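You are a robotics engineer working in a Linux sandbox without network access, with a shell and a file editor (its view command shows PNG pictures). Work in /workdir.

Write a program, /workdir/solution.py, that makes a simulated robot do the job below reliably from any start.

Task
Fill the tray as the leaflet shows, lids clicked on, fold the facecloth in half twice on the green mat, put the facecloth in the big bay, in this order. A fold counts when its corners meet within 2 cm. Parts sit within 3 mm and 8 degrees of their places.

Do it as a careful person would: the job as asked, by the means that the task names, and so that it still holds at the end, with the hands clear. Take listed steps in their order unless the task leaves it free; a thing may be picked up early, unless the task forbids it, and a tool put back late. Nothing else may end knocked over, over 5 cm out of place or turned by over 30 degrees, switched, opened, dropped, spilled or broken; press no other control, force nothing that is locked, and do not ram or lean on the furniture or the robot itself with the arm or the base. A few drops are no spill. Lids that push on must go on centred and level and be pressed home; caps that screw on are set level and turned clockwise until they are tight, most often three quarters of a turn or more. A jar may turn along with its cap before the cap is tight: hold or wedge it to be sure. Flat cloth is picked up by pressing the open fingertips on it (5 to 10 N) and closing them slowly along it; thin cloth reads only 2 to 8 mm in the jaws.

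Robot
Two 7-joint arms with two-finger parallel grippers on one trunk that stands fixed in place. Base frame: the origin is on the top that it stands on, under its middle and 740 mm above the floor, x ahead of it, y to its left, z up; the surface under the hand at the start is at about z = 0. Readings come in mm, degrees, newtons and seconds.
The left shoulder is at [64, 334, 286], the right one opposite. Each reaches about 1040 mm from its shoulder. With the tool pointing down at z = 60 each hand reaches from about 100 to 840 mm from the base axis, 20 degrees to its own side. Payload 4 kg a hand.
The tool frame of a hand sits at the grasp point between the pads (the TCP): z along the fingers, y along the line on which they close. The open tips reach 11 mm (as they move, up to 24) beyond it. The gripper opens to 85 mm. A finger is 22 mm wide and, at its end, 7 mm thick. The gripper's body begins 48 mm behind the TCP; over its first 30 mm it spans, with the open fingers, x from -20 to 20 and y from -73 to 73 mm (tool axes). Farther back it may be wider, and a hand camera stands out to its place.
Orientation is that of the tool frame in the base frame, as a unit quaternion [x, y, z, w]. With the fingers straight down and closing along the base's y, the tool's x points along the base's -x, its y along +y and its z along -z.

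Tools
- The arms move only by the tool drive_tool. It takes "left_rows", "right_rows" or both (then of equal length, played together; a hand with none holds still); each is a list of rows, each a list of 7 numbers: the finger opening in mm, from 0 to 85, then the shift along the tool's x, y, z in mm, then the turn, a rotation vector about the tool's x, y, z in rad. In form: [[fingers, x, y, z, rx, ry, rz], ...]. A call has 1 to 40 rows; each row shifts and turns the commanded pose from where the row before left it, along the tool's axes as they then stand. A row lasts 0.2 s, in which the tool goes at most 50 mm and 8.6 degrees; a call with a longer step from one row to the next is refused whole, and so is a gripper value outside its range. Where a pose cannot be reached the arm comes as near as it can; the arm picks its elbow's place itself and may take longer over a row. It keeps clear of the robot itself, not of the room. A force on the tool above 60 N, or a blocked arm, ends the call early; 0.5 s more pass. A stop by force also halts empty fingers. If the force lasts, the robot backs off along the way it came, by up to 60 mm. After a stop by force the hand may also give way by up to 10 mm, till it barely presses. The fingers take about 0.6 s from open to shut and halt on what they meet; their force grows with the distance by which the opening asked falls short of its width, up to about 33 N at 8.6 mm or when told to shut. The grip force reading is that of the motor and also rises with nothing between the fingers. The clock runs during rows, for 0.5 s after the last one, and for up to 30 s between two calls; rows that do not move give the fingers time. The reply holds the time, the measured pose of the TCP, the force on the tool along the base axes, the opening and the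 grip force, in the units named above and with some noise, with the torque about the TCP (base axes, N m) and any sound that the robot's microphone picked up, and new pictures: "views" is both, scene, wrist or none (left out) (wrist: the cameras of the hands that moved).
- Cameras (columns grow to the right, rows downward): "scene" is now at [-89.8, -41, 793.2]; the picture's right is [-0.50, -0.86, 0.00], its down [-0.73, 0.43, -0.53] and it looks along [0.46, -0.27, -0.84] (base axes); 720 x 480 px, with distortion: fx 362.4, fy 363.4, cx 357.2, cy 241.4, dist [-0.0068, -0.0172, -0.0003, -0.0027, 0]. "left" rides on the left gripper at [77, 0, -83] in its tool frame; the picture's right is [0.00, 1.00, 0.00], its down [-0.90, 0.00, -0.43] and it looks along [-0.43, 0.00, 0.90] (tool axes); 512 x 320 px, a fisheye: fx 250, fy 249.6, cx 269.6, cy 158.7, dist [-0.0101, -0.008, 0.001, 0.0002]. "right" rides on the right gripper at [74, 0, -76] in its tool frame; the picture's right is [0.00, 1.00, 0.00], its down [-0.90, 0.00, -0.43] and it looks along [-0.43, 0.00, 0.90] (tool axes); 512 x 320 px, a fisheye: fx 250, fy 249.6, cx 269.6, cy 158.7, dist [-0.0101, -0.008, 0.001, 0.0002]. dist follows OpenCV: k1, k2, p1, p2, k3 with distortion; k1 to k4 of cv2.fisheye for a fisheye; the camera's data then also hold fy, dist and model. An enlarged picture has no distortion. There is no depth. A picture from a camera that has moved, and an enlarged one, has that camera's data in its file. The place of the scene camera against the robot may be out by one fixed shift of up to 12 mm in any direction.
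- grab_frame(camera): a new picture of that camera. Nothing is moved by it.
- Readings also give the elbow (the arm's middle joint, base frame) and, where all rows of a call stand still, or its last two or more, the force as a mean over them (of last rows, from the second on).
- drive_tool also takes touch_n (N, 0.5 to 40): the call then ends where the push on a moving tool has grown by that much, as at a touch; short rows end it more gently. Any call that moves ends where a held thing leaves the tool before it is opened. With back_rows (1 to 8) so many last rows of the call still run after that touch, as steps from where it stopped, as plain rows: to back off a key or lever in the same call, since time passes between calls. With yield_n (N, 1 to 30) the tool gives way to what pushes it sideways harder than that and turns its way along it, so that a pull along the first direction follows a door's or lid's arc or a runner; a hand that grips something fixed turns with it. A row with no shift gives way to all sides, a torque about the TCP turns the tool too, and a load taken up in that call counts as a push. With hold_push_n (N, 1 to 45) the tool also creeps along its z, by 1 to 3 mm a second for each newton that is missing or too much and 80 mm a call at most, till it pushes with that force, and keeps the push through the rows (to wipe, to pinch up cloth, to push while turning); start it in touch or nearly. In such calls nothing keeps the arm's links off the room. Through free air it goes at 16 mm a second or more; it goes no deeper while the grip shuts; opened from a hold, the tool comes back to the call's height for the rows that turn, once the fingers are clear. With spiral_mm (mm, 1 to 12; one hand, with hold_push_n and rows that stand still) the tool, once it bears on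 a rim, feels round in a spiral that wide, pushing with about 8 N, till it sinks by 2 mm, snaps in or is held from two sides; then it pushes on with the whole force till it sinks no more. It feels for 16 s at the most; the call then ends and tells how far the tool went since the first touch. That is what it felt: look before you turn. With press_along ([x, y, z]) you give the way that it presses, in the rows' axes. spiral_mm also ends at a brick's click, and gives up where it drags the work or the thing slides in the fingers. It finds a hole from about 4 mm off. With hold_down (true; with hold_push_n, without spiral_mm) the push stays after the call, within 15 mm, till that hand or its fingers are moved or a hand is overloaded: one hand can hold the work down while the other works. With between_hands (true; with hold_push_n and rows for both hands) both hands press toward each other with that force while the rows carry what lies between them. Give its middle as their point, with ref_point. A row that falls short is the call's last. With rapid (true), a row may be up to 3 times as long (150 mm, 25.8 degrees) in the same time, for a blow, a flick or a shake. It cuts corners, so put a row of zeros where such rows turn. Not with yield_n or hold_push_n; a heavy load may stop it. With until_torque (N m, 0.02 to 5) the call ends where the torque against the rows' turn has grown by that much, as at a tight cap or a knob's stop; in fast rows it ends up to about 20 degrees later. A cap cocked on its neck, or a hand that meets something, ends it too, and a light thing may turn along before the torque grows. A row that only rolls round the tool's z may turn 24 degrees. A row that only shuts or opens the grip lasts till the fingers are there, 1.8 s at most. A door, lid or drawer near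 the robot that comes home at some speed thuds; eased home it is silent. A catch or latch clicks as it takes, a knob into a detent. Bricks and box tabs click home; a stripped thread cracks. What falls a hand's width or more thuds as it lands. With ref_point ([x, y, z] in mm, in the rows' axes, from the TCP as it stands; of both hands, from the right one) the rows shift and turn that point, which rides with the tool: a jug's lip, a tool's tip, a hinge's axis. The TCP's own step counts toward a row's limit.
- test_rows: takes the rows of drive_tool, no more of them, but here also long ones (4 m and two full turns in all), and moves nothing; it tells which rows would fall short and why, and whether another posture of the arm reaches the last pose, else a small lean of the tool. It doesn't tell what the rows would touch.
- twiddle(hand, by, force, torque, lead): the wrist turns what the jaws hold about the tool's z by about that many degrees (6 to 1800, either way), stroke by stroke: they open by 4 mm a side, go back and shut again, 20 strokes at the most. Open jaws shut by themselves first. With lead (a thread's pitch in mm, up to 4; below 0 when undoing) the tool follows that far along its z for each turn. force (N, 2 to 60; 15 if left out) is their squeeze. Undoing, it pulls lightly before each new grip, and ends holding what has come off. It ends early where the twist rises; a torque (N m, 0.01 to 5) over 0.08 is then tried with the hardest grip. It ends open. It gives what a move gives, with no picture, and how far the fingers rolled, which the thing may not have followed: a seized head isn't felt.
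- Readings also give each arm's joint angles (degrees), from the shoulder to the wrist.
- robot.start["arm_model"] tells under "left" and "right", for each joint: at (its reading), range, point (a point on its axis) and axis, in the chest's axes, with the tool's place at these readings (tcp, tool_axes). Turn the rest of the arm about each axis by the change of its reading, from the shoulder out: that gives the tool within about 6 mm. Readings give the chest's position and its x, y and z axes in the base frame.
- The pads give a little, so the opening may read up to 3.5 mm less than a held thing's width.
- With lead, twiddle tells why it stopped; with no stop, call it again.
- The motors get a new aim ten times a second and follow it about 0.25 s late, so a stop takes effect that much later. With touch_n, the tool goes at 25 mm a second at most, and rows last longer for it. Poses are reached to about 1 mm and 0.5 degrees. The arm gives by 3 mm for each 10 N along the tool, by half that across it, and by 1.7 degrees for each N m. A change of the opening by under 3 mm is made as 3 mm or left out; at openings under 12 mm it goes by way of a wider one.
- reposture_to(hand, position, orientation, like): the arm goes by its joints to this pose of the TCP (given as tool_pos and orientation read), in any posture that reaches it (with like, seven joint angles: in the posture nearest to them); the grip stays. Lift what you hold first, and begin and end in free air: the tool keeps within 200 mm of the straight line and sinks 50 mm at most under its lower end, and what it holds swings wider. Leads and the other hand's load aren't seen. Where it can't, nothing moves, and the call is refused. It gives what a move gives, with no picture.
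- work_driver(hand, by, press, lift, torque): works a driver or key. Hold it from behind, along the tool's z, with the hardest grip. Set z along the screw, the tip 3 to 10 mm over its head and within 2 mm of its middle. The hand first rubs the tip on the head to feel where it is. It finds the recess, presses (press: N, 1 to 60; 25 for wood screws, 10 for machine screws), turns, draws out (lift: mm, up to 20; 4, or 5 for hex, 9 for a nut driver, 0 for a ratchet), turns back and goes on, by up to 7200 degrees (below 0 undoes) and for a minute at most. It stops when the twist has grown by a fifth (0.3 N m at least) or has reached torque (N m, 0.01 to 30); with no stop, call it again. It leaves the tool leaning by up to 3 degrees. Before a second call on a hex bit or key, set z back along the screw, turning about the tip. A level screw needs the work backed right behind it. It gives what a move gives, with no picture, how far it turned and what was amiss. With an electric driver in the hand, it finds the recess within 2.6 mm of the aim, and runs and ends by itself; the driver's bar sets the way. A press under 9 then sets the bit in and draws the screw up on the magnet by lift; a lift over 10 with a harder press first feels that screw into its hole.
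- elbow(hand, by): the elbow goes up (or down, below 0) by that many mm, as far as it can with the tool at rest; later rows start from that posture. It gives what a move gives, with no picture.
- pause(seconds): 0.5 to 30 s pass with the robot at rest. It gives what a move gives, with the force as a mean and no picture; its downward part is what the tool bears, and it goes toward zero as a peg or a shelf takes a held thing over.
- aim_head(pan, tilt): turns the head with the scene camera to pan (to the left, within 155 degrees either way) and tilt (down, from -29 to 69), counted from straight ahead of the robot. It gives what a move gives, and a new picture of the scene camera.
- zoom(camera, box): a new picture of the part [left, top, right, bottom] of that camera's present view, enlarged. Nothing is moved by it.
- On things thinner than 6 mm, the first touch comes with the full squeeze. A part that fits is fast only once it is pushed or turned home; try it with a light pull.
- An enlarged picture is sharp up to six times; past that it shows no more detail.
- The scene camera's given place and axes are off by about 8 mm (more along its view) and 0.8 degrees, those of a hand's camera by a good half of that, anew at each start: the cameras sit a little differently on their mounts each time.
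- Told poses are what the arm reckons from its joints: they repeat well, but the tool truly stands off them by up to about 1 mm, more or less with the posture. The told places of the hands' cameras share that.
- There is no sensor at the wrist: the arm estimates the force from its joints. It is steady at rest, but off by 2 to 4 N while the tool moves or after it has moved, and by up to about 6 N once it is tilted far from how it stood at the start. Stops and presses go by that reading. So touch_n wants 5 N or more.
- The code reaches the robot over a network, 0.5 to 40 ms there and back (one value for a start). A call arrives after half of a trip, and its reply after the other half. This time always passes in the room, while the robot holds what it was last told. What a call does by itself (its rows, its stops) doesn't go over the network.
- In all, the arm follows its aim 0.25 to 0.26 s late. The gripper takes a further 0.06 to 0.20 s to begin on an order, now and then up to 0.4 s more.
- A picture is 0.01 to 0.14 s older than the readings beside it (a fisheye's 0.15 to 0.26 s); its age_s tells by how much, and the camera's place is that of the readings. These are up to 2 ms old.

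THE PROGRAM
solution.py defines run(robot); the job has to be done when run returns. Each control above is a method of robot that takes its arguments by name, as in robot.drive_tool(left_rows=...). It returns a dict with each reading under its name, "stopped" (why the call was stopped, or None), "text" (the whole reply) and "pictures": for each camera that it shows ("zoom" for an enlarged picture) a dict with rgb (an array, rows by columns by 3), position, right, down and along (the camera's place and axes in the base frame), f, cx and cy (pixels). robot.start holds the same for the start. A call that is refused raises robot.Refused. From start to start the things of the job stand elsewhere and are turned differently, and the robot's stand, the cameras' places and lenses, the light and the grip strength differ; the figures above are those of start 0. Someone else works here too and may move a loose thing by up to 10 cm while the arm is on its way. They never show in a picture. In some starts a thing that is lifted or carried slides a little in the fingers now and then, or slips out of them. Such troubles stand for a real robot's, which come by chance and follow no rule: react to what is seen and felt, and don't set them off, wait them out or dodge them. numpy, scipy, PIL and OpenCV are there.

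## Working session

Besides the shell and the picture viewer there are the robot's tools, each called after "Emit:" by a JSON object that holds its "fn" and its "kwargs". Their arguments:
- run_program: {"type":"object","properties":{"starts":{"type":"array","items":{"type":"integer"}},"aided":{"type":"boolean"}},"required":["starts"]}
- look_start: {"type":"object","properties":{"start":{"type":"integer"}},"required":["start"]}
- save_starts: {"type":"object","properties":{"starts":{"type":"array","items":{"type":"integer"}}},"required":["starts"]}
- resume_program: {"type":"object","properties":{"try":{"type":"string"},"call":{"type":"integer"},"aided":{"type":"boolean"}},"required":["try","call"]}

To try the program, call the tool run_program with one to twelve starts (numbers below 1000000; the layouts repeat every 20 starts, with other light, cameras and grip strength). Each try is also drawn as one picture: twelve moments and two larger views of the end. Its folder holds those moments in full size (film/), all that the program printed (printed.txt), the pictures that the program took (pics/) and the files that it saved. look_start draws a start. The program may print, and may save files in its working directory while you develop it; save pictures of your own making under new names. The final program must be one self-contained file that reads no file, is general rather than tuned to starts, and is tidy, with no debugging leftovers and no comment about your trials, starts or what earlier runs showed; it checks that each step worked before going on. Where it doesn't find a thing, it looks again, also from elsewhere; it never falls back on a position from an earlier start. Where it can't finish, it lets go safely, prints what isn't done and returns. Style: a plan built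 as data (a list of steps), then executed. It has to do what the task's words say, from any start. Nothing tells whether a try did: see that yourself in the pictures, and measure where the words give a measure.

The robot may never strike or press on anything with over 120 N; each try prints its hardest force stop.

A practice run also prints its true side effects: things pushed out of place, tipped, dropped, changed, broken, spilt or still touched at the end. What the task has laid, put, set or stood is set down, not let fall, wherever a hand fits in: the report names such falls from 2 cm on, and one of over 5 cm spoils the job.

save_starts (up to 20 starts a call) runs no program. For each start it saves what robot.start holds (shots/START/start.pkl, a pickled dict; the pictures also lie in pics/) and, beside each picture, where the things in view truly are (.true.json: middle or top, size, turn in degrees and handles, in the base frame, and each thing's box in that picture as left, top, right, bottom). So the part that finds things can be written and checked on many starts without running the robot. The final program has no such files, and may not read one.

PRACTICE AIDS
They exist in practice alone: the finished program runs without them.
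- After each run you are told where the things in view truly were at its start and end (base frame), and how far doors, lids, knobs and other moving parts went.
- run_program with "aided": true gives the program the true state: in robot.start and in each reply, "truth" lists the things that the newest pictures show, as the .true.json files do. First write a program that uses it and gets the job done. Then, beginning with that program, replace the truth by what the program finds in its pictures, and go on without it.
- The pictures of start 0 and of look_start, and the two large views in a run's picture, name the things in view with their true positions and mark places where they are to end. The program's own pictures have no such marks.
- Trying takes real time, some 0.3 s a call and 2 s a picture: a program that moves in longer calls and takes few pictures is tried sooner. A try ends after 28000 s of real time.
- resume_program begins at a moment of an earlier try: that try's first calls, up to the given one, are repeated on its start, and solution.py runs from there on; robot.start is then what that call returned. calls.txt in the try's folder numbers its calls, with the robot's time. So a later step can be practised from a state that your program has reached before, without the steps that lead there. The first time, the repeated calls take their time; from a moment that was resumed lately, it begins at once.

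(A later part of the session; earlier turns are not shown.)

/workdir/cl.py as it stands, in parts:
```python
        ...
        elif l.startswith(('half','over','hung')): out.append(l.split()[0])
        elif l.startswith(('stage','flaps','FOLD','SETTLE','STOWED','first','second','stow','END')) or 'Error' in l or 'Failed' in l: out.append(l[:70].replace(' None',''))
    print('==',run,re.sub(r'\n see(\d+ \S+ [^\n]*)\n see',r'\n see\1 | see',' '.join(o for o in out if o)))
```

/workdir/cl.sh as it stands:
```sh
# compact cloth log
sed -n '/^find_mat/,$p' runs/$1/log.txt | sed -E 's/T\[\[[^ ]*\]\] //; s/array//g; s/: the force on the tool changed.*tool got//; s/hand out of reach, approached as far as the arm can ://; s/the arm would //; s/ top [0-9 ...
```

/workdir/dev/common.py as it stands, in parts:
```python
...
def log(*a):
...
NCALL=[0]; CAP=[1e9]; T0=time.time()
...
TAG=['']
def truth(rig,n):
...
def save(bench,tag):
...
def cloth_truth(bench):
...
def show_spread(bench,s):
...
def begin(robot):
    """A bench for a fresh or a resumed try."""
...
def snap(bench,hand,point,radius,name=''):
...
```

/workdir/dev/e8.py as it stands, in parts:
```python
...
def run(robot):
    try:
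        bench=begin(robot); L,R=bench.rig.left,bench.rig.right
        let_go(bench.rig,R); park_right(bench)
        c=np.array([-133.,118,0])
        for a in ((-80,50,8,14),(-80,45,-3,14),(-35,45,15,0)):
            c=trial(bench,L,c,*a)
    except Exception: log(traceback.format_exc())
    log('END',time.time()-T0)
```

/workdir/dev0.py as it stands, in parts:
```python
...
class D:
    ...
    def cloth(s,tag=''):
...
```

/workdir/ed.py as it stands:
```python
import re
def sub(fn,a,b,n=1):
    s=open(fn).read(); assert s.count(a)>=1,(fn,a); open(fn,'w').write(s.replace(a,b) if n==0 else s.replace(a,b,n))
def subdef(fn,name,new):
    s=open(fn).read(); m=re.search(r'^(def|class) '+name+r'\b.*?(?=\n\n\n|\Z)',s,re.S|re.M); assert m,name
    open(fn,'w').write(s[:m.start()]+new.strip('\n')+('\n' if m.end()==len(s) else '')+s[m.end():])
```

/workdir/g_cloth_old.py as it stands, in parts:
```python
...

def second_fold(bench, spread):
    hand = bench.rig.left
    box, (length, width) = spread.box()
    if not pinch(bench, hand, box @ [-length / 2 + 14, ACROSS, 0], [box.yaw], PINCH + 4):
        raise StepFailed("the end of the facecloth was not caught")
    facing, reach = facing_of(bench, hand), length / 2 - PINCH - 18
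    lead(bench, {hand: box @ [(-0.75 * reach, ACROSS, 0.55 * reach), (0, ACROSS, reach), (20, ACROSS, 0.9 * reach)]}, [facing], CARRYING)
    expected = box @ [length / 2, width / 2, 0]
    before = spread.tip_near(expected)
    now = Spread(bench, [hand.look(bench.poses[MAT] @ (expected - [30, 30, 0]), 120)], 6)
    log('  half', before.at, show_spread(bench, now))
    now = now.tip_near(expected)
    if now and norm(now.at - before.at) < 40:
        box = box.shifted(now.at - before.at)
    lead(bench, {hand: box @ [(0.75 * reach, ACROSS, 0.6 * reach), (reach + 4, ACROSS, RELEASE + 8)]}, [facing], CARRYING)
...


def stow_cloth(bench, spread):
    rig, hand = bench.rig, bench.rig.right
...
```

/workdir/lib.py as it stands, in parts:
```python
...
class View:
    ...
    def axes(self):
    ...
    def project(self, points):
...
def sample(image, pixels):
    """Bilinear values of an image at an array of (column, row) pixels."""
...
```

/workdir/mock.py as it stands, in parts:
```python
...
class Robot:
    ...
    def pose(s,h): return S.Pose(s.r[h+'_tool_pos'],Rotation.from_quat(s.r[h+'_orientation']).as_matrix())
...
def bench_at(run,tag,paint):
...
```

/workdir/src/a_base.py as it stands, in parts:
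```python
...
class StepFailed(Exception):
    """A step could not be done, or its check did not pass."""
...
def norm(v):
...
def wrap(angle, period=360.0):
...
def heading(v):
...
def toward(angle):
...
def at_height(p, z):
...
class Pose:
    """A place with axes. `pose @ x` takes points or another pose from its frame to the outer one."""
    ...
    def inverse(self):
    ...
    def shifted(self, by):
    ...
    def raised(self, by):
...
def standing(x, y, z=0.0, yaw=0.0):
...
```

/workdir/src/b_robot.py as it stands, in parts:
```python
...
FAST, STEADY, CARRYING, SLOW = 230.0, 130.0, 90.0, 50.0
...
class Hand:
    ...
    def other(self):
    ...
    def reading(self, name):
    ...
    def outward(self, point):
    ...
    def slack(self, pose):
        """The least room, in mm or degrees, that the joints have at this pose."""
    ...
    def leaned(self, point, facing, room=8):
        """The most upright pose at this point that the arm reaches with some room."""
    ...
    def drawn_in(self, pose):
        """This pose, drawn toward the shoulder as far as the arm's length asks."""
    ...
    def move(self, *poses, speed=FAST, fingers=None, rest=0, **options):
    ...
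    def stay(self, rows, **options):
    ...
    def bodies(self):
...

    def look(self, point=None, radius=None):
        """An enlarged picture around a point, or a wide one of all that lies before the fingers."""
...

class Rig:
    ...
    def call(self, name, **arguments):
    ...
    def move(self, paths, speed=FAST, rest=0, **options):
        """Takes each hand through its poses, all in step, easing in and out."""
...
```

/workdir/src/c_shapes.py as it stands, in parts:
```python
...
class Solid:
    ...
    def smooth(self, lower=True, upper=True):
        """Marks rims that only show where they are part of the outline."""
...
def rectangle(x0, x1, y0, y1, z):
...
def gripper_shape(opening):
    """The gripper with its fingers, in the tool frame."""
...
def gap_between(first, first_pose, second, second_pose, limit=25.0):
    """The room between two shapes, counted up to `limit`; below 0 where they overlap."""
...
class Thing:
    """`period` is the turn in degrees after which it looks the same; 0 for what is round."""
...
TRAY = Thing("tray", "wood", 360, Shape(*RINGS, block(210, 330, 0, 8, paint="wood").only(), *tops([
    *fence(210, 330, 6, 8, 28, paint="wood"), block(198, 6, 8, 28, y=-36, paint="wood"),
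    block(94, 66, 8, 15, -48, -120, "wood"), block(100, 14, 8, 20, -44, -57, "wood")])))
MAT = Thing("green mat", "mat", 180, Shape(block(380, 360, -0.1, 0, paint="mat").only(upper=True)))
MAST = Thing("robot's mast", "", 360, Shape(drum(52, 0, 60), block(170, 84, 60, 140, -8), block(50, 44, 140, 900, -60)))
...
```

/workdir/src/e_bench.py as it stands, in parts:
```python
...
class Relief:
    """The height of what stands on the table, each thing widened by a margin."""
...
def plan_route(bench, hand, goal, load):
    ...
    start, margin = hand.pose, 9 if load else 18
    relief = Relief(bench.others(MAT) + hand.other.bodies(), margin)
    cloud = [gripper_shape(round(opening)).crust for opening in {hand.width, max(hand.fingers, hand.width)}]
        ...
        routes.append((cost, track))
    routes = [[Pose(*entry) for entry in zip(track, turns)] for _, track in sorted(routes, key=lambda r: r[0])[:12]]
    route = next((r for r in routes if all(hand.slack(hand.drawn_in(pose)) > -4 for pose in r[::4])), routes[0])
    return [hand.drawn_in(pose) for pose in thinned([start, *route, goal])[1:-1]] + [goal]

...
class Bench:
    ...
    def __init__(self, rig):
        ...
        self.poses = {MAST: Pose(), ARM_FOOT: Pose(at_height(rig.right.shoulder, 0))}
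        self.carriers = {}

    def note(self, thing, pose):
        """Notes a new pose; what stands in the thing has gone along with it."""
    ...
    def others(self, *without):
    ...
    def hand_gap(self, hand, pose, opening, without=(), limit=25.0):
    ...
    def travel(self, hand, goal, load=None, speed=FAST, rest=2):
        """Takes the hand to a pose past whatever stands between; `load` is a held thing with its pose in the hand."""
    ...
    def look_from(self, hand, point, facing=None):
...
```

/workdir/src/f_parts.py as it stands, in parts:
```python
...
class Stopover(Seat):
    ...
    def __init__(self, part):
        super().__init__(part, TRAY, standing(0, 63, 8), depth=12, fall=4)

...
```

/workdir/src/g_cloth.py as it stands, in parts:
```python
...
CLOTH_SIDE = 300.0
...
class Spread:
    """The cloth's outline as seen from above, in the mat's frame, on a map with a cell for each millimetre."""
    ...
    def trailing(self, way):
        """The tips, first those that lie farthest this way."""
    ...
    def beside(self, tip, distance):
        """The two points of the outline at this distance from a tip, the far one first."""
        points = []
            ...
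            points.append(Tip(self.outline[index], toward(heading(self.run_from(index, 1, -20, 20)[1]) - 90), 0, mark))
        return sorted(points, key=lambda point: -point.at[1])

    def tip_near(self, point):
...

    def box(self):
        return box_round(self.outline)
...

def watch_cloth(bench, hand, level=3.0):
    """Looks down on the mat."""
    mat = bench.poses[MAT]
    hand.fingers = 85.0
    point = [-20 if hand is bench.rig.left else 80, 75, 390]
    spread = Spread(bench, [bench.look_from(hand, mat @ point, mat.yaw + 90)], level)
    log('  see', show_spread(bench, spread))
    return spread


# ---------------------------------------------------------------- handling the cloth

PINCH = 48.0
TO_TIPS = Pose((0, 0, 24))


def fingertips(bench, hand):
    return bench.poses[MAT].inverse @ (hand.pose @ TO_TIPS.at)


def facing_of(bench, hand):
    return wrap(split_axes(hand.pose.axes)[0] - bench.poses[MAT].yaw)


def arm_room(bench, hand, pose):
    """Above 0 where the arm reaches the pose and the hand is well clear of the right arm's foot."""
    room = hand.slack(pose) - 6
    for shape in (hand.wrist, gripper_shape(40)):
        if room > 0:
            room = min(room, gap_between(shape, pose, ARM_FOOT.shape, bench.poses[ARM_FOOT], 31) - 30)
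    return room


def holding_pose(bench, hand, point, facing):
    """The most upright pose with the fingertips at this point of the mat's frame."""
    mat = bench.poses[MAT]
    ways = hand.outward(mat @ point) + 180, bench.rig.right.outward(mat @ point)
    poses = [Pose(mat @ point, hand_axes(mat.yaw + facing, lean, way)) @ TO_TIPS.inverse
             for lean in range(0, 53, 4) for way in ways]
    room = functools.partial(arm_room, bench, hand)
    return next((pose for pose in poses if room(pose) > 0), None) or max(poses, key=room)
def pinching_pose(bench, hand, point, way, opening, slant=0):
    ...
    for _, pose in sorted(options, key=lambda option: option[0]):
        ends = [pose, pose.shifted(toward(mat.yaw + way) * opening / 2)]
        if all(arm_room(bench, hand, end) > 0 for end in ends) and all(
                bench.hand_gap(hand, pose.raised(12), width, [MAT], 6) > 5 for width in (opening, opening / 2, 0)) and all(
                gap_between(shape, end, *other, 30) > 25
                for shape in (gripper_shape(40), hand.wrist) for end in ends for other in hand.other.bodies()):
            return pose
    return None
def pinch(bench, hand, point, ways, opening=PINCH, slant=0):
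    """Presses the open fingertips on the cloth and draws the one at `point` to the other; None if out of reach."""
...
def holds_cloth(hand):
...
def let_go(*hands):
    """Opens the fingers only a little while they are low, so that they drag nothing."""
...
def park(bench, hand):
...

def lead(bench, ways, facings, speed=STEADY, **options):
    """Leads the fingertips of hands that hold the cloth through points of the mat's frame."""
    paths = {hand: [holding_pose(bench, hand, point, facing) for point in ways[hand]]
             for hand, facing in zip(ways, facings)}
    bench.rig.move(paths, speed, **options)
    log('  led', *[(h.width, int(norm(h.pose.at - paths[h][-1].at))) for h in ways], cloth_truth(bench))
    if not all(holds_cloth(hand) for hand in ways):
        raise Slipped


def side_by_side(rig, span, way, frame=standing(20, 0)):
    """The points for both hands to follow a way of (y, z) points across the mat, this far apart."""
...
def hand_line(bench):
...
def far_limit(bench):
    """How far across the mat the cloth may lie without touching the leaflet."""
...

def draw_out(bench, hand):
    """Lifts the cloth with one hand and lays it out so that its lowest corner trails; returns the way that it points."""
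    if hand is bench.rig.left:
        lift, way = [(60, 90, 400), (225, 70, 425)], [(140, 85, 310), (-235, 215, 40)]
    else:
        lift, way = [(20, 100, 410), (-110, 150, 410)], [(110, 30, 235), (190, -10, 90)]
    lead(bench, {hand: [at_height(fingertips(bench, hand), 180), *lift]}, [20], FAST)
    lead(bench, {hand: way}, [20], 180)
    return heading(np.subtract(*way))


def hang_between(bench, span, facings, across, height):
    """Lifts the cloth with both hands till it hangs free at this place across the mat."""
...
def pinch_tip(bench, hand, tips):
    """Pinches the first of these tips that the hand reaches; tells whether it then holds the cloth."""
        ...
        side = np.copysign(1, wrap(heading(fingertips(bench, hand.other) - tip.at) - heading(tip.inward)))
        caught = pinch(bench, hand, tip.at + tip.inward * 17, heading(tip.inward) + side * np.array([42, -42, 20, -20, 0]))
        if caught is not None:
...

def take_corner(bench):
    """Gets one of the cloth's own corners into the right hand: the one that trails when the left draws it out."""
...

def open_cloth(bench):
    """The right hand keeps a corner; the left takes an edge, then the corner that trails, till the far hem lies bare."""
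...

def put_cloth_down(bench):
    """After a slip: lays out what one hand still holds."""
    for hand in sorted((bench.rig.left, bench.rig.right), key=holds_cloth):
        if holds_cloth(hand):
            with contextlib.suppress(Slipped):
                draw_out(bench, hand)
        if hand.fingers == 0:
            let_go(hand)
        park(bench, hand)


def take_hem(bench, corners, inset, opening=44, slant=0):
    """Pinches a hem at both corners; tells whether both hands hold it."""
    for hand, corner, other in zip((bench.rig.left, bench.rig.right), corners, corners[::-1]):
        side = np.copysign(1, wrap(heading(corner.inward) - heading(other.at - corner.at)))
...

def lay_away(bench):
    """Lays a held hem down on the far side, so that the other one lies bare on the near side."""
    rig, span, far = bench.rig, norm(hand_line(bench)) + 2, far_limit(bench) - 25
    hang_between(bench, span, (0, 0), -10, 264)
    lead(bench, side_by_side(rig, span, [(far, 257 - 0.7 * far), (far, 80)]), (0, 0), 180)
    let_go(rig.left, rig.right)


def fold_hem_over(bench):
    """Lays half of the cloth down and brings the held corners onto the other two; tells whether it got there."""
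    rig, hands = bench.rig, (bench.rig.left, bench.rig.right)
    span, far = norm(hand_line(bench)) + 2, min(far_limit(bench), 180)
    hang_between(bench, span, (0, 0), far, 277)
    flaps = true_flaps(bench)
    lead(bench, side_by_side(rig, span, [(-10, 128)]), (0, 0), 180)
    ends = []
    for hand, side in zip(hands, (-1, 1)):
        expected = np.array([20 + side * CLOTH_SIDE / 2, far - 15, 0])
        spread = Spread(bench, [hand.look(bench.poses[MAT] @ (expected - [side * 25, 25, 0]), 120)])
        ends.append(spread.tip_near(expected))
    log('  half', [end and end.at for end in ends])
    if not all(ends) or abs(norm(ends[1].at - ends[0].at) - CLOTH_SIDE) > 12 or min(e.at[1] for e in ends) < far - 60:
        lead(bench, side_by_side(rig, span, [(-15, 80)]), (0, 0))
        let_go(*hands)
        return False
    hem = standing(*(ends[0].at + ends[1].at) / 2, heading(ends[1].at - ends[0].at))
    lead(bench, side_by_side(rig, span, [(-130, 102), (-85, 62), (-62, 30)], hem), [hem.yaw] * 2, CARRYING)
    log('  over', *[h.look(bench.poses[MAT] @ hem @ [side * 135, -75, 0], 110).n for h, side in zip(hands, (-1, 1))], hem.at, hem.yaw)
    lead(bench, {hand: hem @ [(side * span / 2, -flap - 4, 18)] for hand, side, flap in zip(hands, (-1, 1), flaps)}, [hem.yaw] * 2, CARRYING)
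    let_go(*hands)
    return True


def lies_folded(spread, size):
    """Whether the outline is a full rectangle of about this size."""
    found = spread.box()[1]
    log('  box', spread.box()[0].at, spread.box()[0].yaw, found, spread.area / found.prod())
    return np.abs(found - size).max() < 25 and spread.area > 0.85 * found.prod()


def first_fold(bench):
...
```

```bash
cd /workdir && for s in 0 18 3 9 1; do echo == $s; grep -E -B1 -A2 "^  over" runs/028_start$s/log.txt | sed -E 's/ D\[.*//' | cut -c1-220;  grep -B2 "^SETTLE1" runs/028_start$s/log.txt | sed -E 's/ D\[.*//' | head -1| cut -c1-220; done
```

```text
== 0
  led (4.5, 0) (3.9, 1) n168 T[[170,180,4],[-125,183,5],[-122,124,31],[166,118,38]]
  over 169 170 [22.9 184. 0.] -1.23
  led (4.5, 0) (3.9, 0) n171 T[[171,188,4],[-125,185,6],[-122,154,19],[166,155,26]]
first_fold 174 406.3 2176.13
== 18
  led (4.0, 0) (4.0, 0) n160 T[[-146,164,3],[151,169,5],[147,115,31],[-144,104,34]]
  over 161 162 [1.4 171.6 0.] 2.37
  led (4.0, 0) (4.0, 0) n163 T[[-146,174,3],[151,178,6],[146,145,20],[-145,136,22]]
first_fold 166 410.1 2411.45
== 3
  led (5.3, 0) (4.1, 0) n87 T[[-150,177,3],[-146,111,31],[137,122,28],[146,195,7]]
  over 88 89 [1.1 179.5 0.] 2.14
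  led (5.3, 0) (4.1, 0) n90 T[[-153,179,3],[-147,143,20],[137,150,18],[143,205,7]]
first_fold 93 233.4 1152.91
== 9
  led (5.9, 0) (4.9, 0) n98 T[[-131,169,3],[-120,108,36],[159,117,33],[165,177,7]]
  over 99 100 [16.3 176.5 0.] 1.83
  led (5.9, 0) (4.9, 0) n101 T[[-130,171,3],[-120,144,25],[157,150,21],[166,179,7]]
first_fold 104 257.5 1453.62
  see area 0.48 (-131,34|0.7) (-128,168|0.9) (168,163|0.9) (168,20|0.8) n122 T[[-126,161,3],[-124,166,10],[169,161,18],[170,151,5]]
== 1
  led (4.0, 0) (7.7, 0) n118 T[[-103,98,17],[-99,161,3],[196,139,8],[181,77,26]]
  over 119 120 [48.5 153.4 0.] -6.51
  led (4.0, 0) (7.7, 0) n121 T[[-101,109,12],[-100,162,3],[195,154,8],[182,103,15]]
first_fold 124 310.2 1709.21
  see area 0.50 (-105,-9|0.9) (-110,141|0.9) (183,155|0.8) (185,-6|0.7) n142 T[[-107,139,9],[-103,136,3],[195,122,4],[190,153,3]]
```

```bash
cd /workdir && cp src/g_cloth.py g_cloth_old.py && cat > /tmp/e.py <<'E'
from ed import *
G='src/g_cloth.py'
sub('src/b_robot.py','''    def look(self, point''','''    def gap_to_other(self, pose, other_pose=None, limit=30.0):
        """The room between both hands at these poses."""
        for pair in itertools.product(*((gripper_shape(40), hand.wrist) for hand in (self, self.other))):
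            limit = gap_between(pair[0], pose, pair[1], other_pose or self.other.pose, limit)
        return limit

    def look(self, point''')
sub('src/e_bench.py','Relief(bench.others(MAT) + hand.other.bodies(), margin)','Relief(bench.others(MAT), margin)')
sub('src/e_bench.py','''    routes = [[Pose(*entry) for entry in zip(track, turns)] for _, track in sorted(routes, key=lambda r: r[0])[:12]]
    route = next((r for r in routes if all(hand.slack(hand.drawn_in(pose)) > -4 for pose in r[::4])), routes[0])
''','''    routes = [[Pose(*entry) for entry in zip(track, turns)] for _, track in sorted(routes, key=lambda r: r[0])[:25]]
    apart = min(hand.gap_to_other(start), hand.gap_to_other(goal)) - 8
    route = next((r for r in routes if all(hand.slack(hand.drawn_in(pose)) > -4 for pose in r[::4])
                  and all(hand.gap_to_other(pose) > apart for pose in r[::-4])), routes[0])
''')
sub(G,'''        if all(arm_room(bench, hand, end) > 0 for end in ends) and all(
                bench.hand_gap(hand, pose.raised(12), width, [MAT], 6) > 5 for width in (opening, opening / 2, 0)) and all(
                gap_between(shape, end, *other, 30) > 25
                for shape in (gripper_shape(40), hand.wrist) for end in ends for other in hand.other.bodies()):
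''','''        if all(arm_room(bench, hand, end) > 0 and hand.gap_to_other(end) > 22 for end in ends) and all(
                bench.hand_gap(hand, pose.raised(12), width, [MAT], 6) > 5 for width in (opening, opening / 2, 0)):
''')
sub(G,'ends = [pose, pose.shifted(','ends = [pose, pose.raised(60), pose.shifted(')
sub(G,'''the far one first."""''','''the near one first."""''')
sub(G,'key=lambda point: -point.at[1])','key=lambda point: point.at[1])')
sub(G,'''    def box(self):''','''    def extent(self, corner, way, beside):
        """Where the cloth begins and ends along a way from a corner, a little to one side of that line."""
        along, aside = np.array([way, beside]) @ (self.outline - corner).T
        ends = [along[(np.abs(aside - 28) < 10) & half] for half in (along < 75, along > 75)]
        return [float(np.median(end)) if len(end) else np.nan for end in ends]

    def box(self):''')
subdef(G,'watch_cloth','''
def watch_cloth(bench, hand, level=3.0):
    """Looks down on the mat."""
    mat = bench.poses[MAT]
    hand.fingers = 85.0
    point = [-20 if hand is bench.rig.left else 80, 75, 390]
    spread = Spread(bench, [bench.look_from(hand, mat @ point, mat.yaw + 90)], level)
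    log('  see', show_spread(bench, spread))
    return spread


def edge_inset(bench, view, corner, way, beside):
    """How far from the outline's corner, along a way, the innermost layer's edge shows as a dark line."""
    depths, lengths, slopes = np.arange(-3, 85, 0.5), np.arange(-20.0, 20), np.linspace(-0.4, 0.4, 17)
    offsets = depths[:, None, None] + slopes[:, None] * lengths
    points = bench.poses[MAT] @ (corner + offsets[..., None] * way + (lengths[:, None] + 42) * beside)
    red = sample(np.log(view.rgb[..., 0].astype(np.float32) + 8), view.project(points))
    red = ndimage.gaussian_filter1d(red.reshape(len(depths), len(slopes), 2, -1).mean(-1), 1, axis=0)
    darkness = (np.minimum(red[:-12], red[12:]) - red[6:-6]).min(-1)
    best = darkness.max(1)
    lines = np.flatnonzero((best > 0.03) & (best == ndimage.maximum_filter1d(best, 13)))
    log('   lines', [(int(depths[k + 6]), round(float(best[k]), 2)) for k in lines])
    return max((depths[k + 6] - 20 * slopes[darkness[k].argmax()] for k in lines), default=0.0)


@dataclass
class OpenCorner:
    """Where the lowest layer's corner lies under a fold, the ways from it to the fold's spine and along the hem,
    and how far it is from the spine."""
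    at: np.ndarray
    to_spine: np.ndarray
    along_hem: np.ndarray
    depth: float = None


def corner_gap(bench, hand, corner, level):
    """Measures how far the layers' corners lie apart. Once its depth is known, the corner is found from the spine."""
    mat, ways = bench.poses[MAT], np.array([corner.to_spine, corner.along_hem])
    hand.fingers = 85.0
    bench.travel(hand, hand.leaned(mat @ (corner.at - ways.sum(0) * 70 + [0, -80, 300]), mat.yaw + 90))
    view = hand.look(mat @ (corner.at + ways.sum(0) * 65), 125)
    spread = Spread(bench, [view], level)
    (hem, spine), (side, other_side) = spread.extent(corner.at, *ways), spread.extent(corner.at, *ways[::-1])
    outer = corner.at + [hem, side] @ ways
    if not np.isfinite([*outer, spine]).all():
        return np.inf
    corner.depth = corner.depth or spine
    overhang = spine - hem - corner.depth
    insets = [edge_inset(bench, view, at_height(outer, level + 3), *order) for order in (ways, ways[::-1])]
    corner.at = outer + corner.to_spine * overhang
    log('  gap', hand.side, 'hem %.0f side %.0f length %.0f width %.0f depth %.0f over %.0f' % (hem, side, spine - hem, other_side - side, corner.depth, overhang), np.array(insets), cloth_truth(bench))
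    return float(np.hypot(max(abs(overhang), insets[0]), insets[1]))
''')
subdef(G,'lead','''
def lead(bench, ways, facings, speed=STEADY, **options):
    """Leads the fingertips of hands that hold the cloth through points of the mat's frame."""
    paths = {hand: [holding_pose(bench, hand, *stop) for stop in zip(way, np.broadcast_to(facing, len(way)))]
             for (hand, way), facing in zip(ways.items(), facings)}
    bench.rig.move(paths, speed, **options)
    log('  led', *[(h.width, int(norm(h.pose.at - paths[h][-1].at))) for h in ways], cloth_truth(bench))
    halted = "touch_n" not in options and any(norm(hand.pose.at - paths[hand][-1].at) > 45 for hand in ways)
    if halted or not all(holds_cloth(hand) for hand in ways):
        raise Slipped
''')
subdef(G,'draw_out','''
def draw_out(bench, hand):
    """Lifts the cloth with one hand and lays it out so that its lowest corner trails; returns the way that it points."""
    if hand is bench.rig.left:
        facing, lift, way = 20, [(60, 90, 400), (225, 70, 425)], [(140, 85, 310), (-235, 215, 40)]
    else:
        facing, lift, way = -10, [(20, 100, 410), (-110, 150, 410)], [(110, 30, 235), (190, -10, 90)]
    lead(bench, {hand: [at_height(fingertips(bench, hand), 180), *lift]}, [facing], FAST)
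    lead(bench, {hand: way}, [facing], 180)
    return heading(np.subtract(*way))
''')
subdef(G,'hang_between','''
def hang_between(bench, span, across, height, right_facing=0):
    """Lifts the cloth with both hands, swinging them round each other, till it hangs free at this place across the mat.
    The hands twist its corners as little as they can; returns how they face."""
    rig, line = bench.rig, hand_line(bench)
    hands, shares = (rig.left, rig.right), np.array([0.15, 0.45, 0.75, 1, 1])
    middle, gap = fingertips(bench, rig.left) + line / 2, rig.left.gap_to_other(rig.left.pose)
    middles = middle + ([20, across, 0] - middle) * shares[:, None] ** 2
    middles[:, 2] = 140, 240, 300, max(height, 300), height
    halves = np.array([toward(heading(line) * (1 - share)) * span / 2 for share in shares])
    ways, now = dict(zip(hands, (middles - halves, middles + halves))), [facing_of(bench, hand) for hand in hands]
    wished = np.array([wrap(now[0] - heading(line)), right_facing])
    now = [facing - 360 * round((facing - bench.poses[MAT].inverse.yaw - hand.outward(hand.pose.at)) / 360)
           for hand, facing in zip(hands, now)]

    def turns(ends):
        return [start + (end - start) * shares for start, end in zip(now, ends)]

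    def is_clear(ends):
        poses = (map(functools.partial(holding_pose, bench, hand), ways[hand], facings)
                 for hand, facings in zip(hands, turns(ends)))
        return all(rig.left.gap_to_other(*pair) > min(gap - 6, 18) for pair in zip(*poses))

    options = sorted(itertools.product(range(-90, 91, 30), range(-60, 61, 30)), key=lambda ends: norm(wrap(ends - wished)))
    facings = next(filter(is_clear, options), (90, 0))
    lead(bench, ways, turns(facings), 170)
    return facings
''')
subdef(G,'lay_out','''
def lay_out(bench, height, right_facing):
    """Draws the cloth taut between both hands and lays it toward the robot, so that its lowest corners trail."""
    rig, far = bench.rig, far_limit(bench)
    facings = hang_between(bench, float(np.clip(norm(hand_line(bench)) - 4, 175, 320)), far, height, right_facing)
    lead(bench, side_by_side(rig, 335, [(far, height)]), facings, SLOW, touch_n=5)
    log('  lay', facings[0], norm(hand_line(bench)), facings, rig.left.force, rig.right.force)
    span = max(norm(hand_line(bench)) - 16, 175)
    lead(bench, side_by_side(rig, span, [(far - 15, height - 8), (0, height - 140), (-15, 85)]), facings, 180)
''')
sub(G,"heading(tip.inward) + side * np.array([42, -42, 20, -20, 0])","heading(tip.inward) - side * np.array([42, -42, 20, -20, 0])")
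subdef(G,'take_corner','''
def take_corner(bench, spread):
    """Gets one of the cloth's own corners into the right hand: one that lies bare, or else the one that trails when
    the left hand draws the cloth out."""
    left, right, way = bench.rig.left, bench.rig.right, 150
    bare = [tip for tip in spread.trailing(60) if tip.squareness > 0.75]
    if bare and spread.area > 0.3 * CLOTH_SIDE ** 2:
        park(bench, left)
        if pinch_tip(bench, right, bare):
            if right.width < ONE_LAYER:
                return
            let_go(right)
        spread = None
    for _ in range(7):
        park(bench, right)
        tips, spread = (spread or watch_cloth(bench, left)).trailing(way), None
        if not pinch_tip(bench, left, tips):
            way += 80
            continue
        way = draw_out(bench, left)
        caught = any(pinch_tip(bench, right, watch_cloth(bench, right).trailing(way)[:1]) for _ in range(2))
        let_go(left)
        park(bench, left)
        if caught:
            return
    raise StepFailed("no corner of the facecloth could be caught")
''')
sub(G,'PINCH = 48.0\n','PINCH = 48.0\nONE_LAYER = 7.0\n')
subdef(G,'open_cloth','''
def open_cloth(bench, spread):
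    """The right hand keeps a corner. The left takes an edge, and then the corner that trails: a neighbour of the first."""
    left, right = bench.rig.left, bench.rig.right
    take_corner(bench, spread)
    way, by_edge = draw_out(bench, right), True
    for _ in range(4):
        spread = watch_cloth(bench, left)
        tips = spread.trailing(way)
        if tips and pinch_tip(bench, left, spread.beside(tips[0], 100) if by_edge else tips[:2]):
            lay_out(bench, *((240, -60) if by_edge else (290, 60)))
            if not by_edge:
                break
            let_go(left)
            way, by_edge = 70, False
    let_go(*filter(holds_cloth, (left, right)))
''')
subdef(G,'put_cloth_down','''
def put_cloth_down(bench):
    """After a slip or a halt: lowers what the hands still hold toward the middle of the mat and lets it go."""
    hands = [hand for hand in (bench.rig.left, bench.rig.right) if holds_cloth(hand)]
    for hand in {bench.rig.left, bench.rig.right}.difference(hands):
        hand.fingers = 60.0
        park(bench, hand)
    if hands:
        shift = [20, 60, 70] - np.mean([fingertips(bench, hand) for hand in hands], 0)
        with contextlib.suppress(Slipped):
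            lead(bench, {hand: [fingertips(bench, hand) + shift] for hand in hands},
                 [facing_of(bench, hand) for hand in hands])
        let_go(*hands)
''')
s=open(G).read(); s=s[:s.index('def lay_away')]
s+='''def lay_away(bench):
    """Lays a held hem down on the far side, so that the other one lies bare on the near side."""
    rig, span, far = bench.rig, norm(hand_line(bench)) + 2, far_limit(bench) - 25
    facings = hang_between(bench, span, -10, 264)
    if span < 255:
        lead(bench, side_by_side(rig, 275, [(-10, 264)]), facings, SLOW, touch_n=5)
        span = max(span, norm(hand_line(bench)) - 10)
    lead(bench, side_by_side(rig, span, [(far, 257 - 0.7 * far), (far, 80)]), facings, 180)
    let_go(rig.left, rig.right)


def see_corner(bench, hand, expected, inward):
    """Looks past a hand that holds the cloth for a corner that lies on the mat; returns its place or None."""
    tip = Spread(bench, [hand.look(bench.poses[MAT] @ (expected + inward * 50), 120)]).tip_near(expected)
    log('  corner', hand.side, tip and tip.at[:2], cloth_truth(bench))
    return tip.at if tip and norm(tip.at - expected) < 50 else None


def see_hem(bench, hem):
    """Both hands' cameras find the hem that lies about here; returns its frame or None."""
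    ends = [see_corner(bench, hand, hem @ [side * CLOTH_SIDE / 2, 0, 0], toward(hem.yaw - 90 - side * 30))
            for hand, side in ((bench.rig.left, -1), (bench.rig.right, 1))]
    if any(end is None for end in ends) or abs(norm(ends[1] - ends[0]) - CLOTH_SIDE) > 12:
        return None
    return standing(*np.mean(ends, 0), heading(ends[1] - ends[0]))


def fold_hem_over(bench):
    """Lays half of the cloth down and brings the held corners onto the other two; returns those, or None."""
    rig, hands = bench.rig, (bench.rig.left, bench.rig.right)
    span, far = norm(hand_line(bench)) + 2, min(far_limit(bench), 170)
    facings = hang_between(bench, span, far, 277)
    lead(bench, side_by_side(rig, span, [(-15, 130)]), facings, 180, rest=1)
    hem = max(hand.width for hand in hands) < ONE_LAYER and see_hem(bench, standing(20, far - 10))
    if not hem:
        lead(bench, side_by_side(rig, span, [(-15, 80)]), facings)
        let_go(*hands)
        return None
    for way in ([(-130, 102), (-85, 66), (-58, 34)], [(-43, 22)], [(-40, 18)]):
        lead(bench, side_by_side(rig, span, way, hem @ standing(-5, 0)), [hem.yaw] * 2, CARRYING, rest=1)
        hem = see_hem(bench, hem) or hem
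    let_go(*hands)
    return [OpenCorner(hem @ [side * CLOTH_SIDE / 2, 0, 0], -hem.axes[:, 1], -side * hem.axes[:, 0]) for side in (-1, 1)]


def smooth_strip(bench, corners):
    """Lifts the once folded cloth by its spine and lays it down again, which takes out humps and flaps."""
    rig = bench.rig
    spine = standing(*np.mean([c.at + c.to_spine * c.depth for c in corners], 0), heading(corners[0].along_hem))
    if all(pinch(bench, hand, spine @ [x, -6, 0], [spine.yaw + 90], 40, 8) for hand, x in ((rig.left, -118), (rig.right, 118))):
        span, end = norm(hand_line(bench)), standing(20, 20)
        lead(bench, side_by_side(rig, span, [(37, 50), (97, 115)], spine), [spine.yaw] * 2, CARRYING)
        lead(bench, side_by_side(rig, span, [(75, 85), (25, 14)], end), (0, 0), CARRYING)
        for corner, side in zip(corners, (-1, 1)):
            corner.at = end @ [side * CLOTH_SIDE / 2, corner.depth, 0]
            corner.to_spine, corner.along_hem = toward(-90), -side * toward(0)
    if holds_cloth(rig.left):
        let_go(*filter(holds_cloth, (rig.left, rig.right)))


def corners_meet(bench, corners, level, smooth, limits):
    """Whether the corners meet within the first limit or, after smoothing the cloth, within the second."""
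    def gap():
        return max(corner_gap(bench, *pair, level) for pair in zip((bench.rig.left, bench.rig.right), corners))

    first = gap()
    log('GAP', level, first, true_gap(bench))
    if first <= limits[0] or not np.isfinite(first):
        return first <= limits[0]
    smooth(bench, corners)
    second = gap()
    log('SMOOTHED', level, second, true_gap(bench))
    return second <= limits[1]


def first_fold(bench):
    """Works the cloth open till a hem lies bare on the far side, then on the near side, and folds that one over."""
    bare = 0
    for _ in range(16):
        park(bench, bench.rig.right)
        spread = watch_cloth(bench, bench.rig.left)
        hem = bare and spread.hem(bare)
        log('stage', bare if hem else 0, save(bench, 'stage'), *[h.reading('joint angles').round() for h in (bench.rig.left, bench.rig.right)])
        try:
            if not hem or not take_hem(bench, hem, *((14, 44, 0) if bare > 0 else (-3, 46, 2))):
                open_cloth(bench, watch_cloth(bench, bench.rig.left) if hem else spread)
                bare = 1
            elif bare > 0:
                lay_away(bench)
                bare = -1
            else:
                bench.open_corners = fold_hem_over(bench)
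                if bench.open_corners and corners_meet(bench, bench.open_corners, 6, smooth_strip, (13, 17)):
                    return
                bare = 0 if bench.open_corners else 1
        except Slipped:
            put_cloth_down(bench)
            bare = 0
    raise StepFailed("the first fold did not come right")


def take_spine(bench, corner, floor=0.0):
    """Pinches the twice folded cloth at the middle of its spine; returns that place, with x pointing out of the cloth."""
    spine = standing(*(corner.at + corner.to_spine * corner.depth + corner.along_hem * 76)[:2], floor,
                     heading(corner.to_spine))
    park(bench, bench.rig.left)
    if not pinch(bench, bench.rig.right, spine @ [8, 0, 0], [spine.yaw + 180], 46, 12):
        raise Slipped
    return spine


def smooth_square(bench, corners):
    """Lifts the twice folded cloth by its spine and lays it down again, which lets flaps fall open."""
    right, spine = bench.rig.right, take_spine(bench, corners[0])
    for way in ([(-35, 0, 40), (-55, 0, 80)], [(-5, 0, 50), (45, 0, 14)]):
        lead(bench, {right: spine @ way}, [facing_of(bench, right)], CARRYING)
    let_go(right)
    park(bench, right)
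    corners[0].at = corners[0].at + corners[0].to_spine * 68


def second_fold(bench):
    """The right hand takes the right end of the strip and lays it on the left one."""
    right, (start, end) = bench.rig.right, (corner.at for corner in bench.open_corners)
    hem = standing(*start, heading(end - start))
    length = norm(end - start)
    park(bench, bench.rig.left)
    if not pinch(bench, right, hem @ [length + 2, -60, 0], [hem.yaw + 180], 52, 5):
        raise Slipped
    facing = facing_of(bench, right)
    for way in ([(length - 66, 50), (length - 110, 94), (150, 106), (98, 77)], [(58, 34)]):
        lead(bench, {right: hem @ [(x, -60, z) for x, z in way]}, [facing], CARRYING, rest=1)
        start = see_corner(bench, right, hem.at, toward(hem.yaw - 20))
        hem = hem if start is None else standing(*start, hem.yaw)
    log('  hold', Spread(bench, [snap(bench, right, hem @ [70, -30, 20], 110)], 8).extent(hem.at, hem.axes[:, 0], -hem.axes[:, 1]))
    let_go(right)
    park(bench, right)
    bench.open_corners = [OpenCorner(hem.at, hem.axes[:, 0], -hem.axes[:, 1])]
    if not corners_meet(bench, bench.open_corners, 12, smooth_square, (20, 26)):
        raise StepFailed("the corners of the second fold do not meet")


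def stow_cloth(bench):
    """Draws the folded cloth by its spine over the tray's wall into the big bay."""
    right, corner = bench.rig.right, bench.open_corners[0]
    spine, bay = take_spine(bench, corner), bench.poses[MAT].inverse @ bench.poses[TRAY] @ BIG_BAY
    way = [spine @ (-15, 0, 35), *(bay @ [(-150, 0, 45), (-60, 0, 45), (40, 0, 42), (58, 0, 16)])]
    lead(bench, {right: way}, [90], CARRYING)
    let_go(right)
    corner.at, corner.to_spine, corner.along_hem = bay @ (-68, 75, -8), bay.axes[:, 0], -bay.axes[:, 1]
    gap = corner_gap(bench, right, corner, 20)
    log('STOWED', gap, true_gap(bench), bay.inverse @ corner.at)
'''
open(G,'w').write(s)
sub(G,'def take_hem(bench, corners, inset, opening=44, slant=0)','def take_hem(bench, corners, inset, opening, slant)')
sub('src/c_shapes.py','MAT = Thing(','BIG_BAY = standing(0, 63, 8)\nMAT = Thing(')
sub('src/f_parts.py','standing(0, 63, 8), depth','BIG_BAY, depth')
sub('src/e_bench.py','        self.carriers = {}\n','        self.carriers = {}\n        self.open_corners = None\n')
E
python3 /tmp/e.py 2>&1 || PYTHONPATH=. python3 /tmp/e.py
cat >> dev/common.py <<'E'
def true_gap(bench):
    t=truth(bench.rig,'facecloth')
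    if not t: return 'n%d'%NCALL[0]
    c=np.array(t['own_corners'])[:,:2]; return 'true %s n%d'%(np.sort([norm(a-b) for a,b in itertools.combinations(c,2)]).round().astype(int),NCALL[0])
E
cat > dev/e14.py <<'E'
CAP[0]=2700
def run(robot):
    bench=begin(robot)
    def do(f,*a):
        TAG[0]=f.__name__; r=f(bench,*a); log(f.__name__,NCALL[0],bench.rig.readings['t'],time.time()-T0); save(bench,f.__name__); return r
    try:
        for f in (find_tray,find_leaflet,post_watcher): do(f)
        h=bench.rig.right; p=bench.poses[TRAY]@[30,0,264]; bench.travel(h,h.leaned(p,h.outward(p)))
        for h in (bench.rig.right,bench.rig.left):
            a=h.reading('joint angles'); e=h.reading('elbow'); r=bench.rig.call('elbow',hand=h.side,by=100); log('elbow',a,e,h.reading('joint angles'),h.reading('elbow'),r['t'])
        do(find_mat); do(first_fold); do(second_fold); do(stow_cloth)
    except Exception: log(traceback.format_exc()[-400:])
    log('END',bench.rig.readings['t'],time.time()-T0)
E
cat > m1.py <<'E'
from mock import *
import time
M=S.standing(173,-251,0,-45); stage=[0]
def paint():
    n=S.NCALL[0]
    import traceback; st=[f.name for f in traceback.extract_stack()]
    r=S.rectangle(-100,50,0,140,3) if n<40 else S.rectangle(-130,170,10,160,3)
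    if 'corner_gap' in st and 'second_fold' in st: r=S.rectangle(-130,20,10,160,3)
    if 'corner_gap' in st and 'stow_cloth' in st: r=S.rectangle(255,405,-15,135,3)
    return [M@r]
b=bench_at('015_start18','park_right',paint); b.poses[S.MAT]=M
def sm1(b): S.smooth_strip(b,b.open_corners)
def sm2(b): S.smooth_square(b,b.open_corners)
for f in (S.first_fold,sm1,S.second_fold,sm2,S.stow_cloth): S.TAG[0]=f.__name__; f(b); print(f.__name__,S.NCALL,b.rig.readings['t'],time.time()-S.T0)
b.rig.right.fingers=0; b.rig.right.stay(1); S.put_cloth_down(b)
E
python3 build.py dev/e14.py && python3 lint.py; python3 m1.py; grep -vE "led|touch" /tmp/mock_start2/log.txt | cut -c1-150 | head -70
```

```text
first_fold [84] 187.3999999999999 5.2295472621917725
sm1 [97] 227.4999999999999 5.512194633483887
second_fold [112] 255.59999999999985 6.603178024291992
sm2 [122] 278.39999999999986 6.940607070922852
stow_cloth [131] 299.39999999999986 7.350129127502441
  see area 0.25 (-103,-1|0.8) (-104,143|0.9) (50,143|0.8) (50,-1|0.9) n3
stage 0 None [40. 47. 2. 34. -1. 99. 141.] [-6. 18. 35. 88. -10. 78. -138.]
  pinch left [-92.1 131.] way -87 face 3 lean 0 z -6.0 w 3.0 n6
  see area 0.25 (-103,-3|0.8) (-104,144|0.8) (50,144|0.8) (53,-3|0.8) n10
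  pinch right [40.6 9.] way 93 face 3 lean 28 z -6.0 w 3.0 n13
  see area 0.25 (-103,-1|0.8) (-104,143|0.9) (50,143|0.8) (50,-1|0.9) n21
  pinch left [-86. 42.] way 42 face -48 lean 0 z -6.0 w 3.0 n24
  lay -30 335.0 (-30, -60) [0. 0. 0.] [0. 0. 0.]
  see area 0.25 (-103,-1|0.8) (-104,143|0.9) (50,143|0.8) (50,-1|0.9) n32
  pinch left [38.2 131.] way -177 face 93 lean 0 z -6.0 w 3.0 n35
  lay 90 335.0 (90, 60) [0. 0. 0.] [0. 0. 0.]
  see area 0.52 (-134,9|0.8) (-133,164|0.9) (171,163|0.9) (171,9|0.8) n44
stage 1 None [40. 47. 2. 34. -1. 99. 141.] [-6. 18. 35. 88. -10. 78. -138.]
  pinch left [-116.7 150.4] way -89 face 1 lean 0 z -6.0 w 3.0 n47
  pinch right [154.5 149.] way -90 face 0 lean 8 z -6.0 w 3.0 n50
  see area 0.52 (-134,9|0.8) (-133,164|0.9) (171,163|0.9) (171,9|0.8) n58
stage -1 None [40. 47. 2. 34. -1. 99. 141.] [-6. 18. 35. 88. -10. 78. -138.]
  pinch left [-118. 6.] way 90 face 0 lean 2 z -6.0 w 3.0 n61
  pinch right [155.1 5.3] way 93 face 3 lean 12 z -6.0 w 3.0 n64
  corner left [-130.2 161.2] n67
  corner right [172. 160.8] n68
  corner left [-130.1 160.5] n70
  corner right [171. 160.9] n71
  corner left [-130. 159.] n73
  corner right [171. 160.4] n74
  corner left [-129. 160.] n76
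  corner right [171. 161.] n77
   lines []
   lines []
  gap left hem -4 side -5 length 155 width 301 depth 151 over 4 [0. 0.] n82
   lines []
   lines []
  gap right hem -2 side 0 length 152 width 301 depth 150 over 2 [0. 0.] n84
GAP 6 3.91 n84
  pinch left [-99. 3.6] way 90 face 180 lean 9 z -6.0 w 3.0 n88
  pinch right [137. 4.4] way 90 face 1 lean 18 z -6.0 w 3.0 n91
  pinch right [171.8 109.9] way 180 face 90 lean 6 z -6.0 w 3.0 n101
  corner right [-131. 161.] n103
  corner right [-131. 161.] n105
  hold [2.111431365041878, 236.60963845343645]
   lines []
   lines []
  gap left hem -3 side -4 length 149 width 151 depth 146 over 3 [0. 0.] n112
GAP 12 2.9 n112
  pinch right [22.8 88.5] way 180 face 91 lean 14 z -6.0 w 3.0 n116
  pinch right [90.8 88.2] way 180 face 90 lean 13 z -6.0 w 3.0 n125
   lines []
   lines []
  gap right hem -5 side -7 length 143 width 143 depth 146 over -3 [0. 0.] n131
STOWED 3.01 n131 [-76.3 82. -8.]
```

```bash
cd /workdir && cat > /tmp/e.py <<'E'
from ed import *
G='src/g_cloth.py'
sub(G,'''        span, end = norm(hand_line(bench)), standing(20, 20)
        lead(bench, side_by_side(rig, span, [(37, 50), (97, 115)], spine), [spine.yaw] * 2, CARRYING)
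        lead(bench, side_by_side(rig, span, [(75, 85), (25, 14)], end), (0, 0), CARRYING)
''','''        span, end = norm(hand_line(bench)), standing(20, 20)
        facings = [facing_of(bench, hand) - spine.yaw for hand in (rig.left, rig.right)]
        for way, frame in (([(37, 50), (97, 115)], spine), ([(75, 85), (25, 14)], end)):
            lead(bench, side_by_side(rig, span, way, frame), facings, CARRYING)
''')
sub('cl.py',"'stage','flaps','FOLD','SETTLE'","'stage','GAP','SMOOTH','hold'")
sub('cl.py',"out.append(l[:70].replace(' None',''))","out.append(l[:70].split(' None')[0])")
E
PYTHONPATH=. python3 /tmp/e.py; python3 build.py dev/e14.py && python3 m1.py | tail -1
```

```text
stow_cloth [134] 328.29999999999995 7.5968544483184814
```

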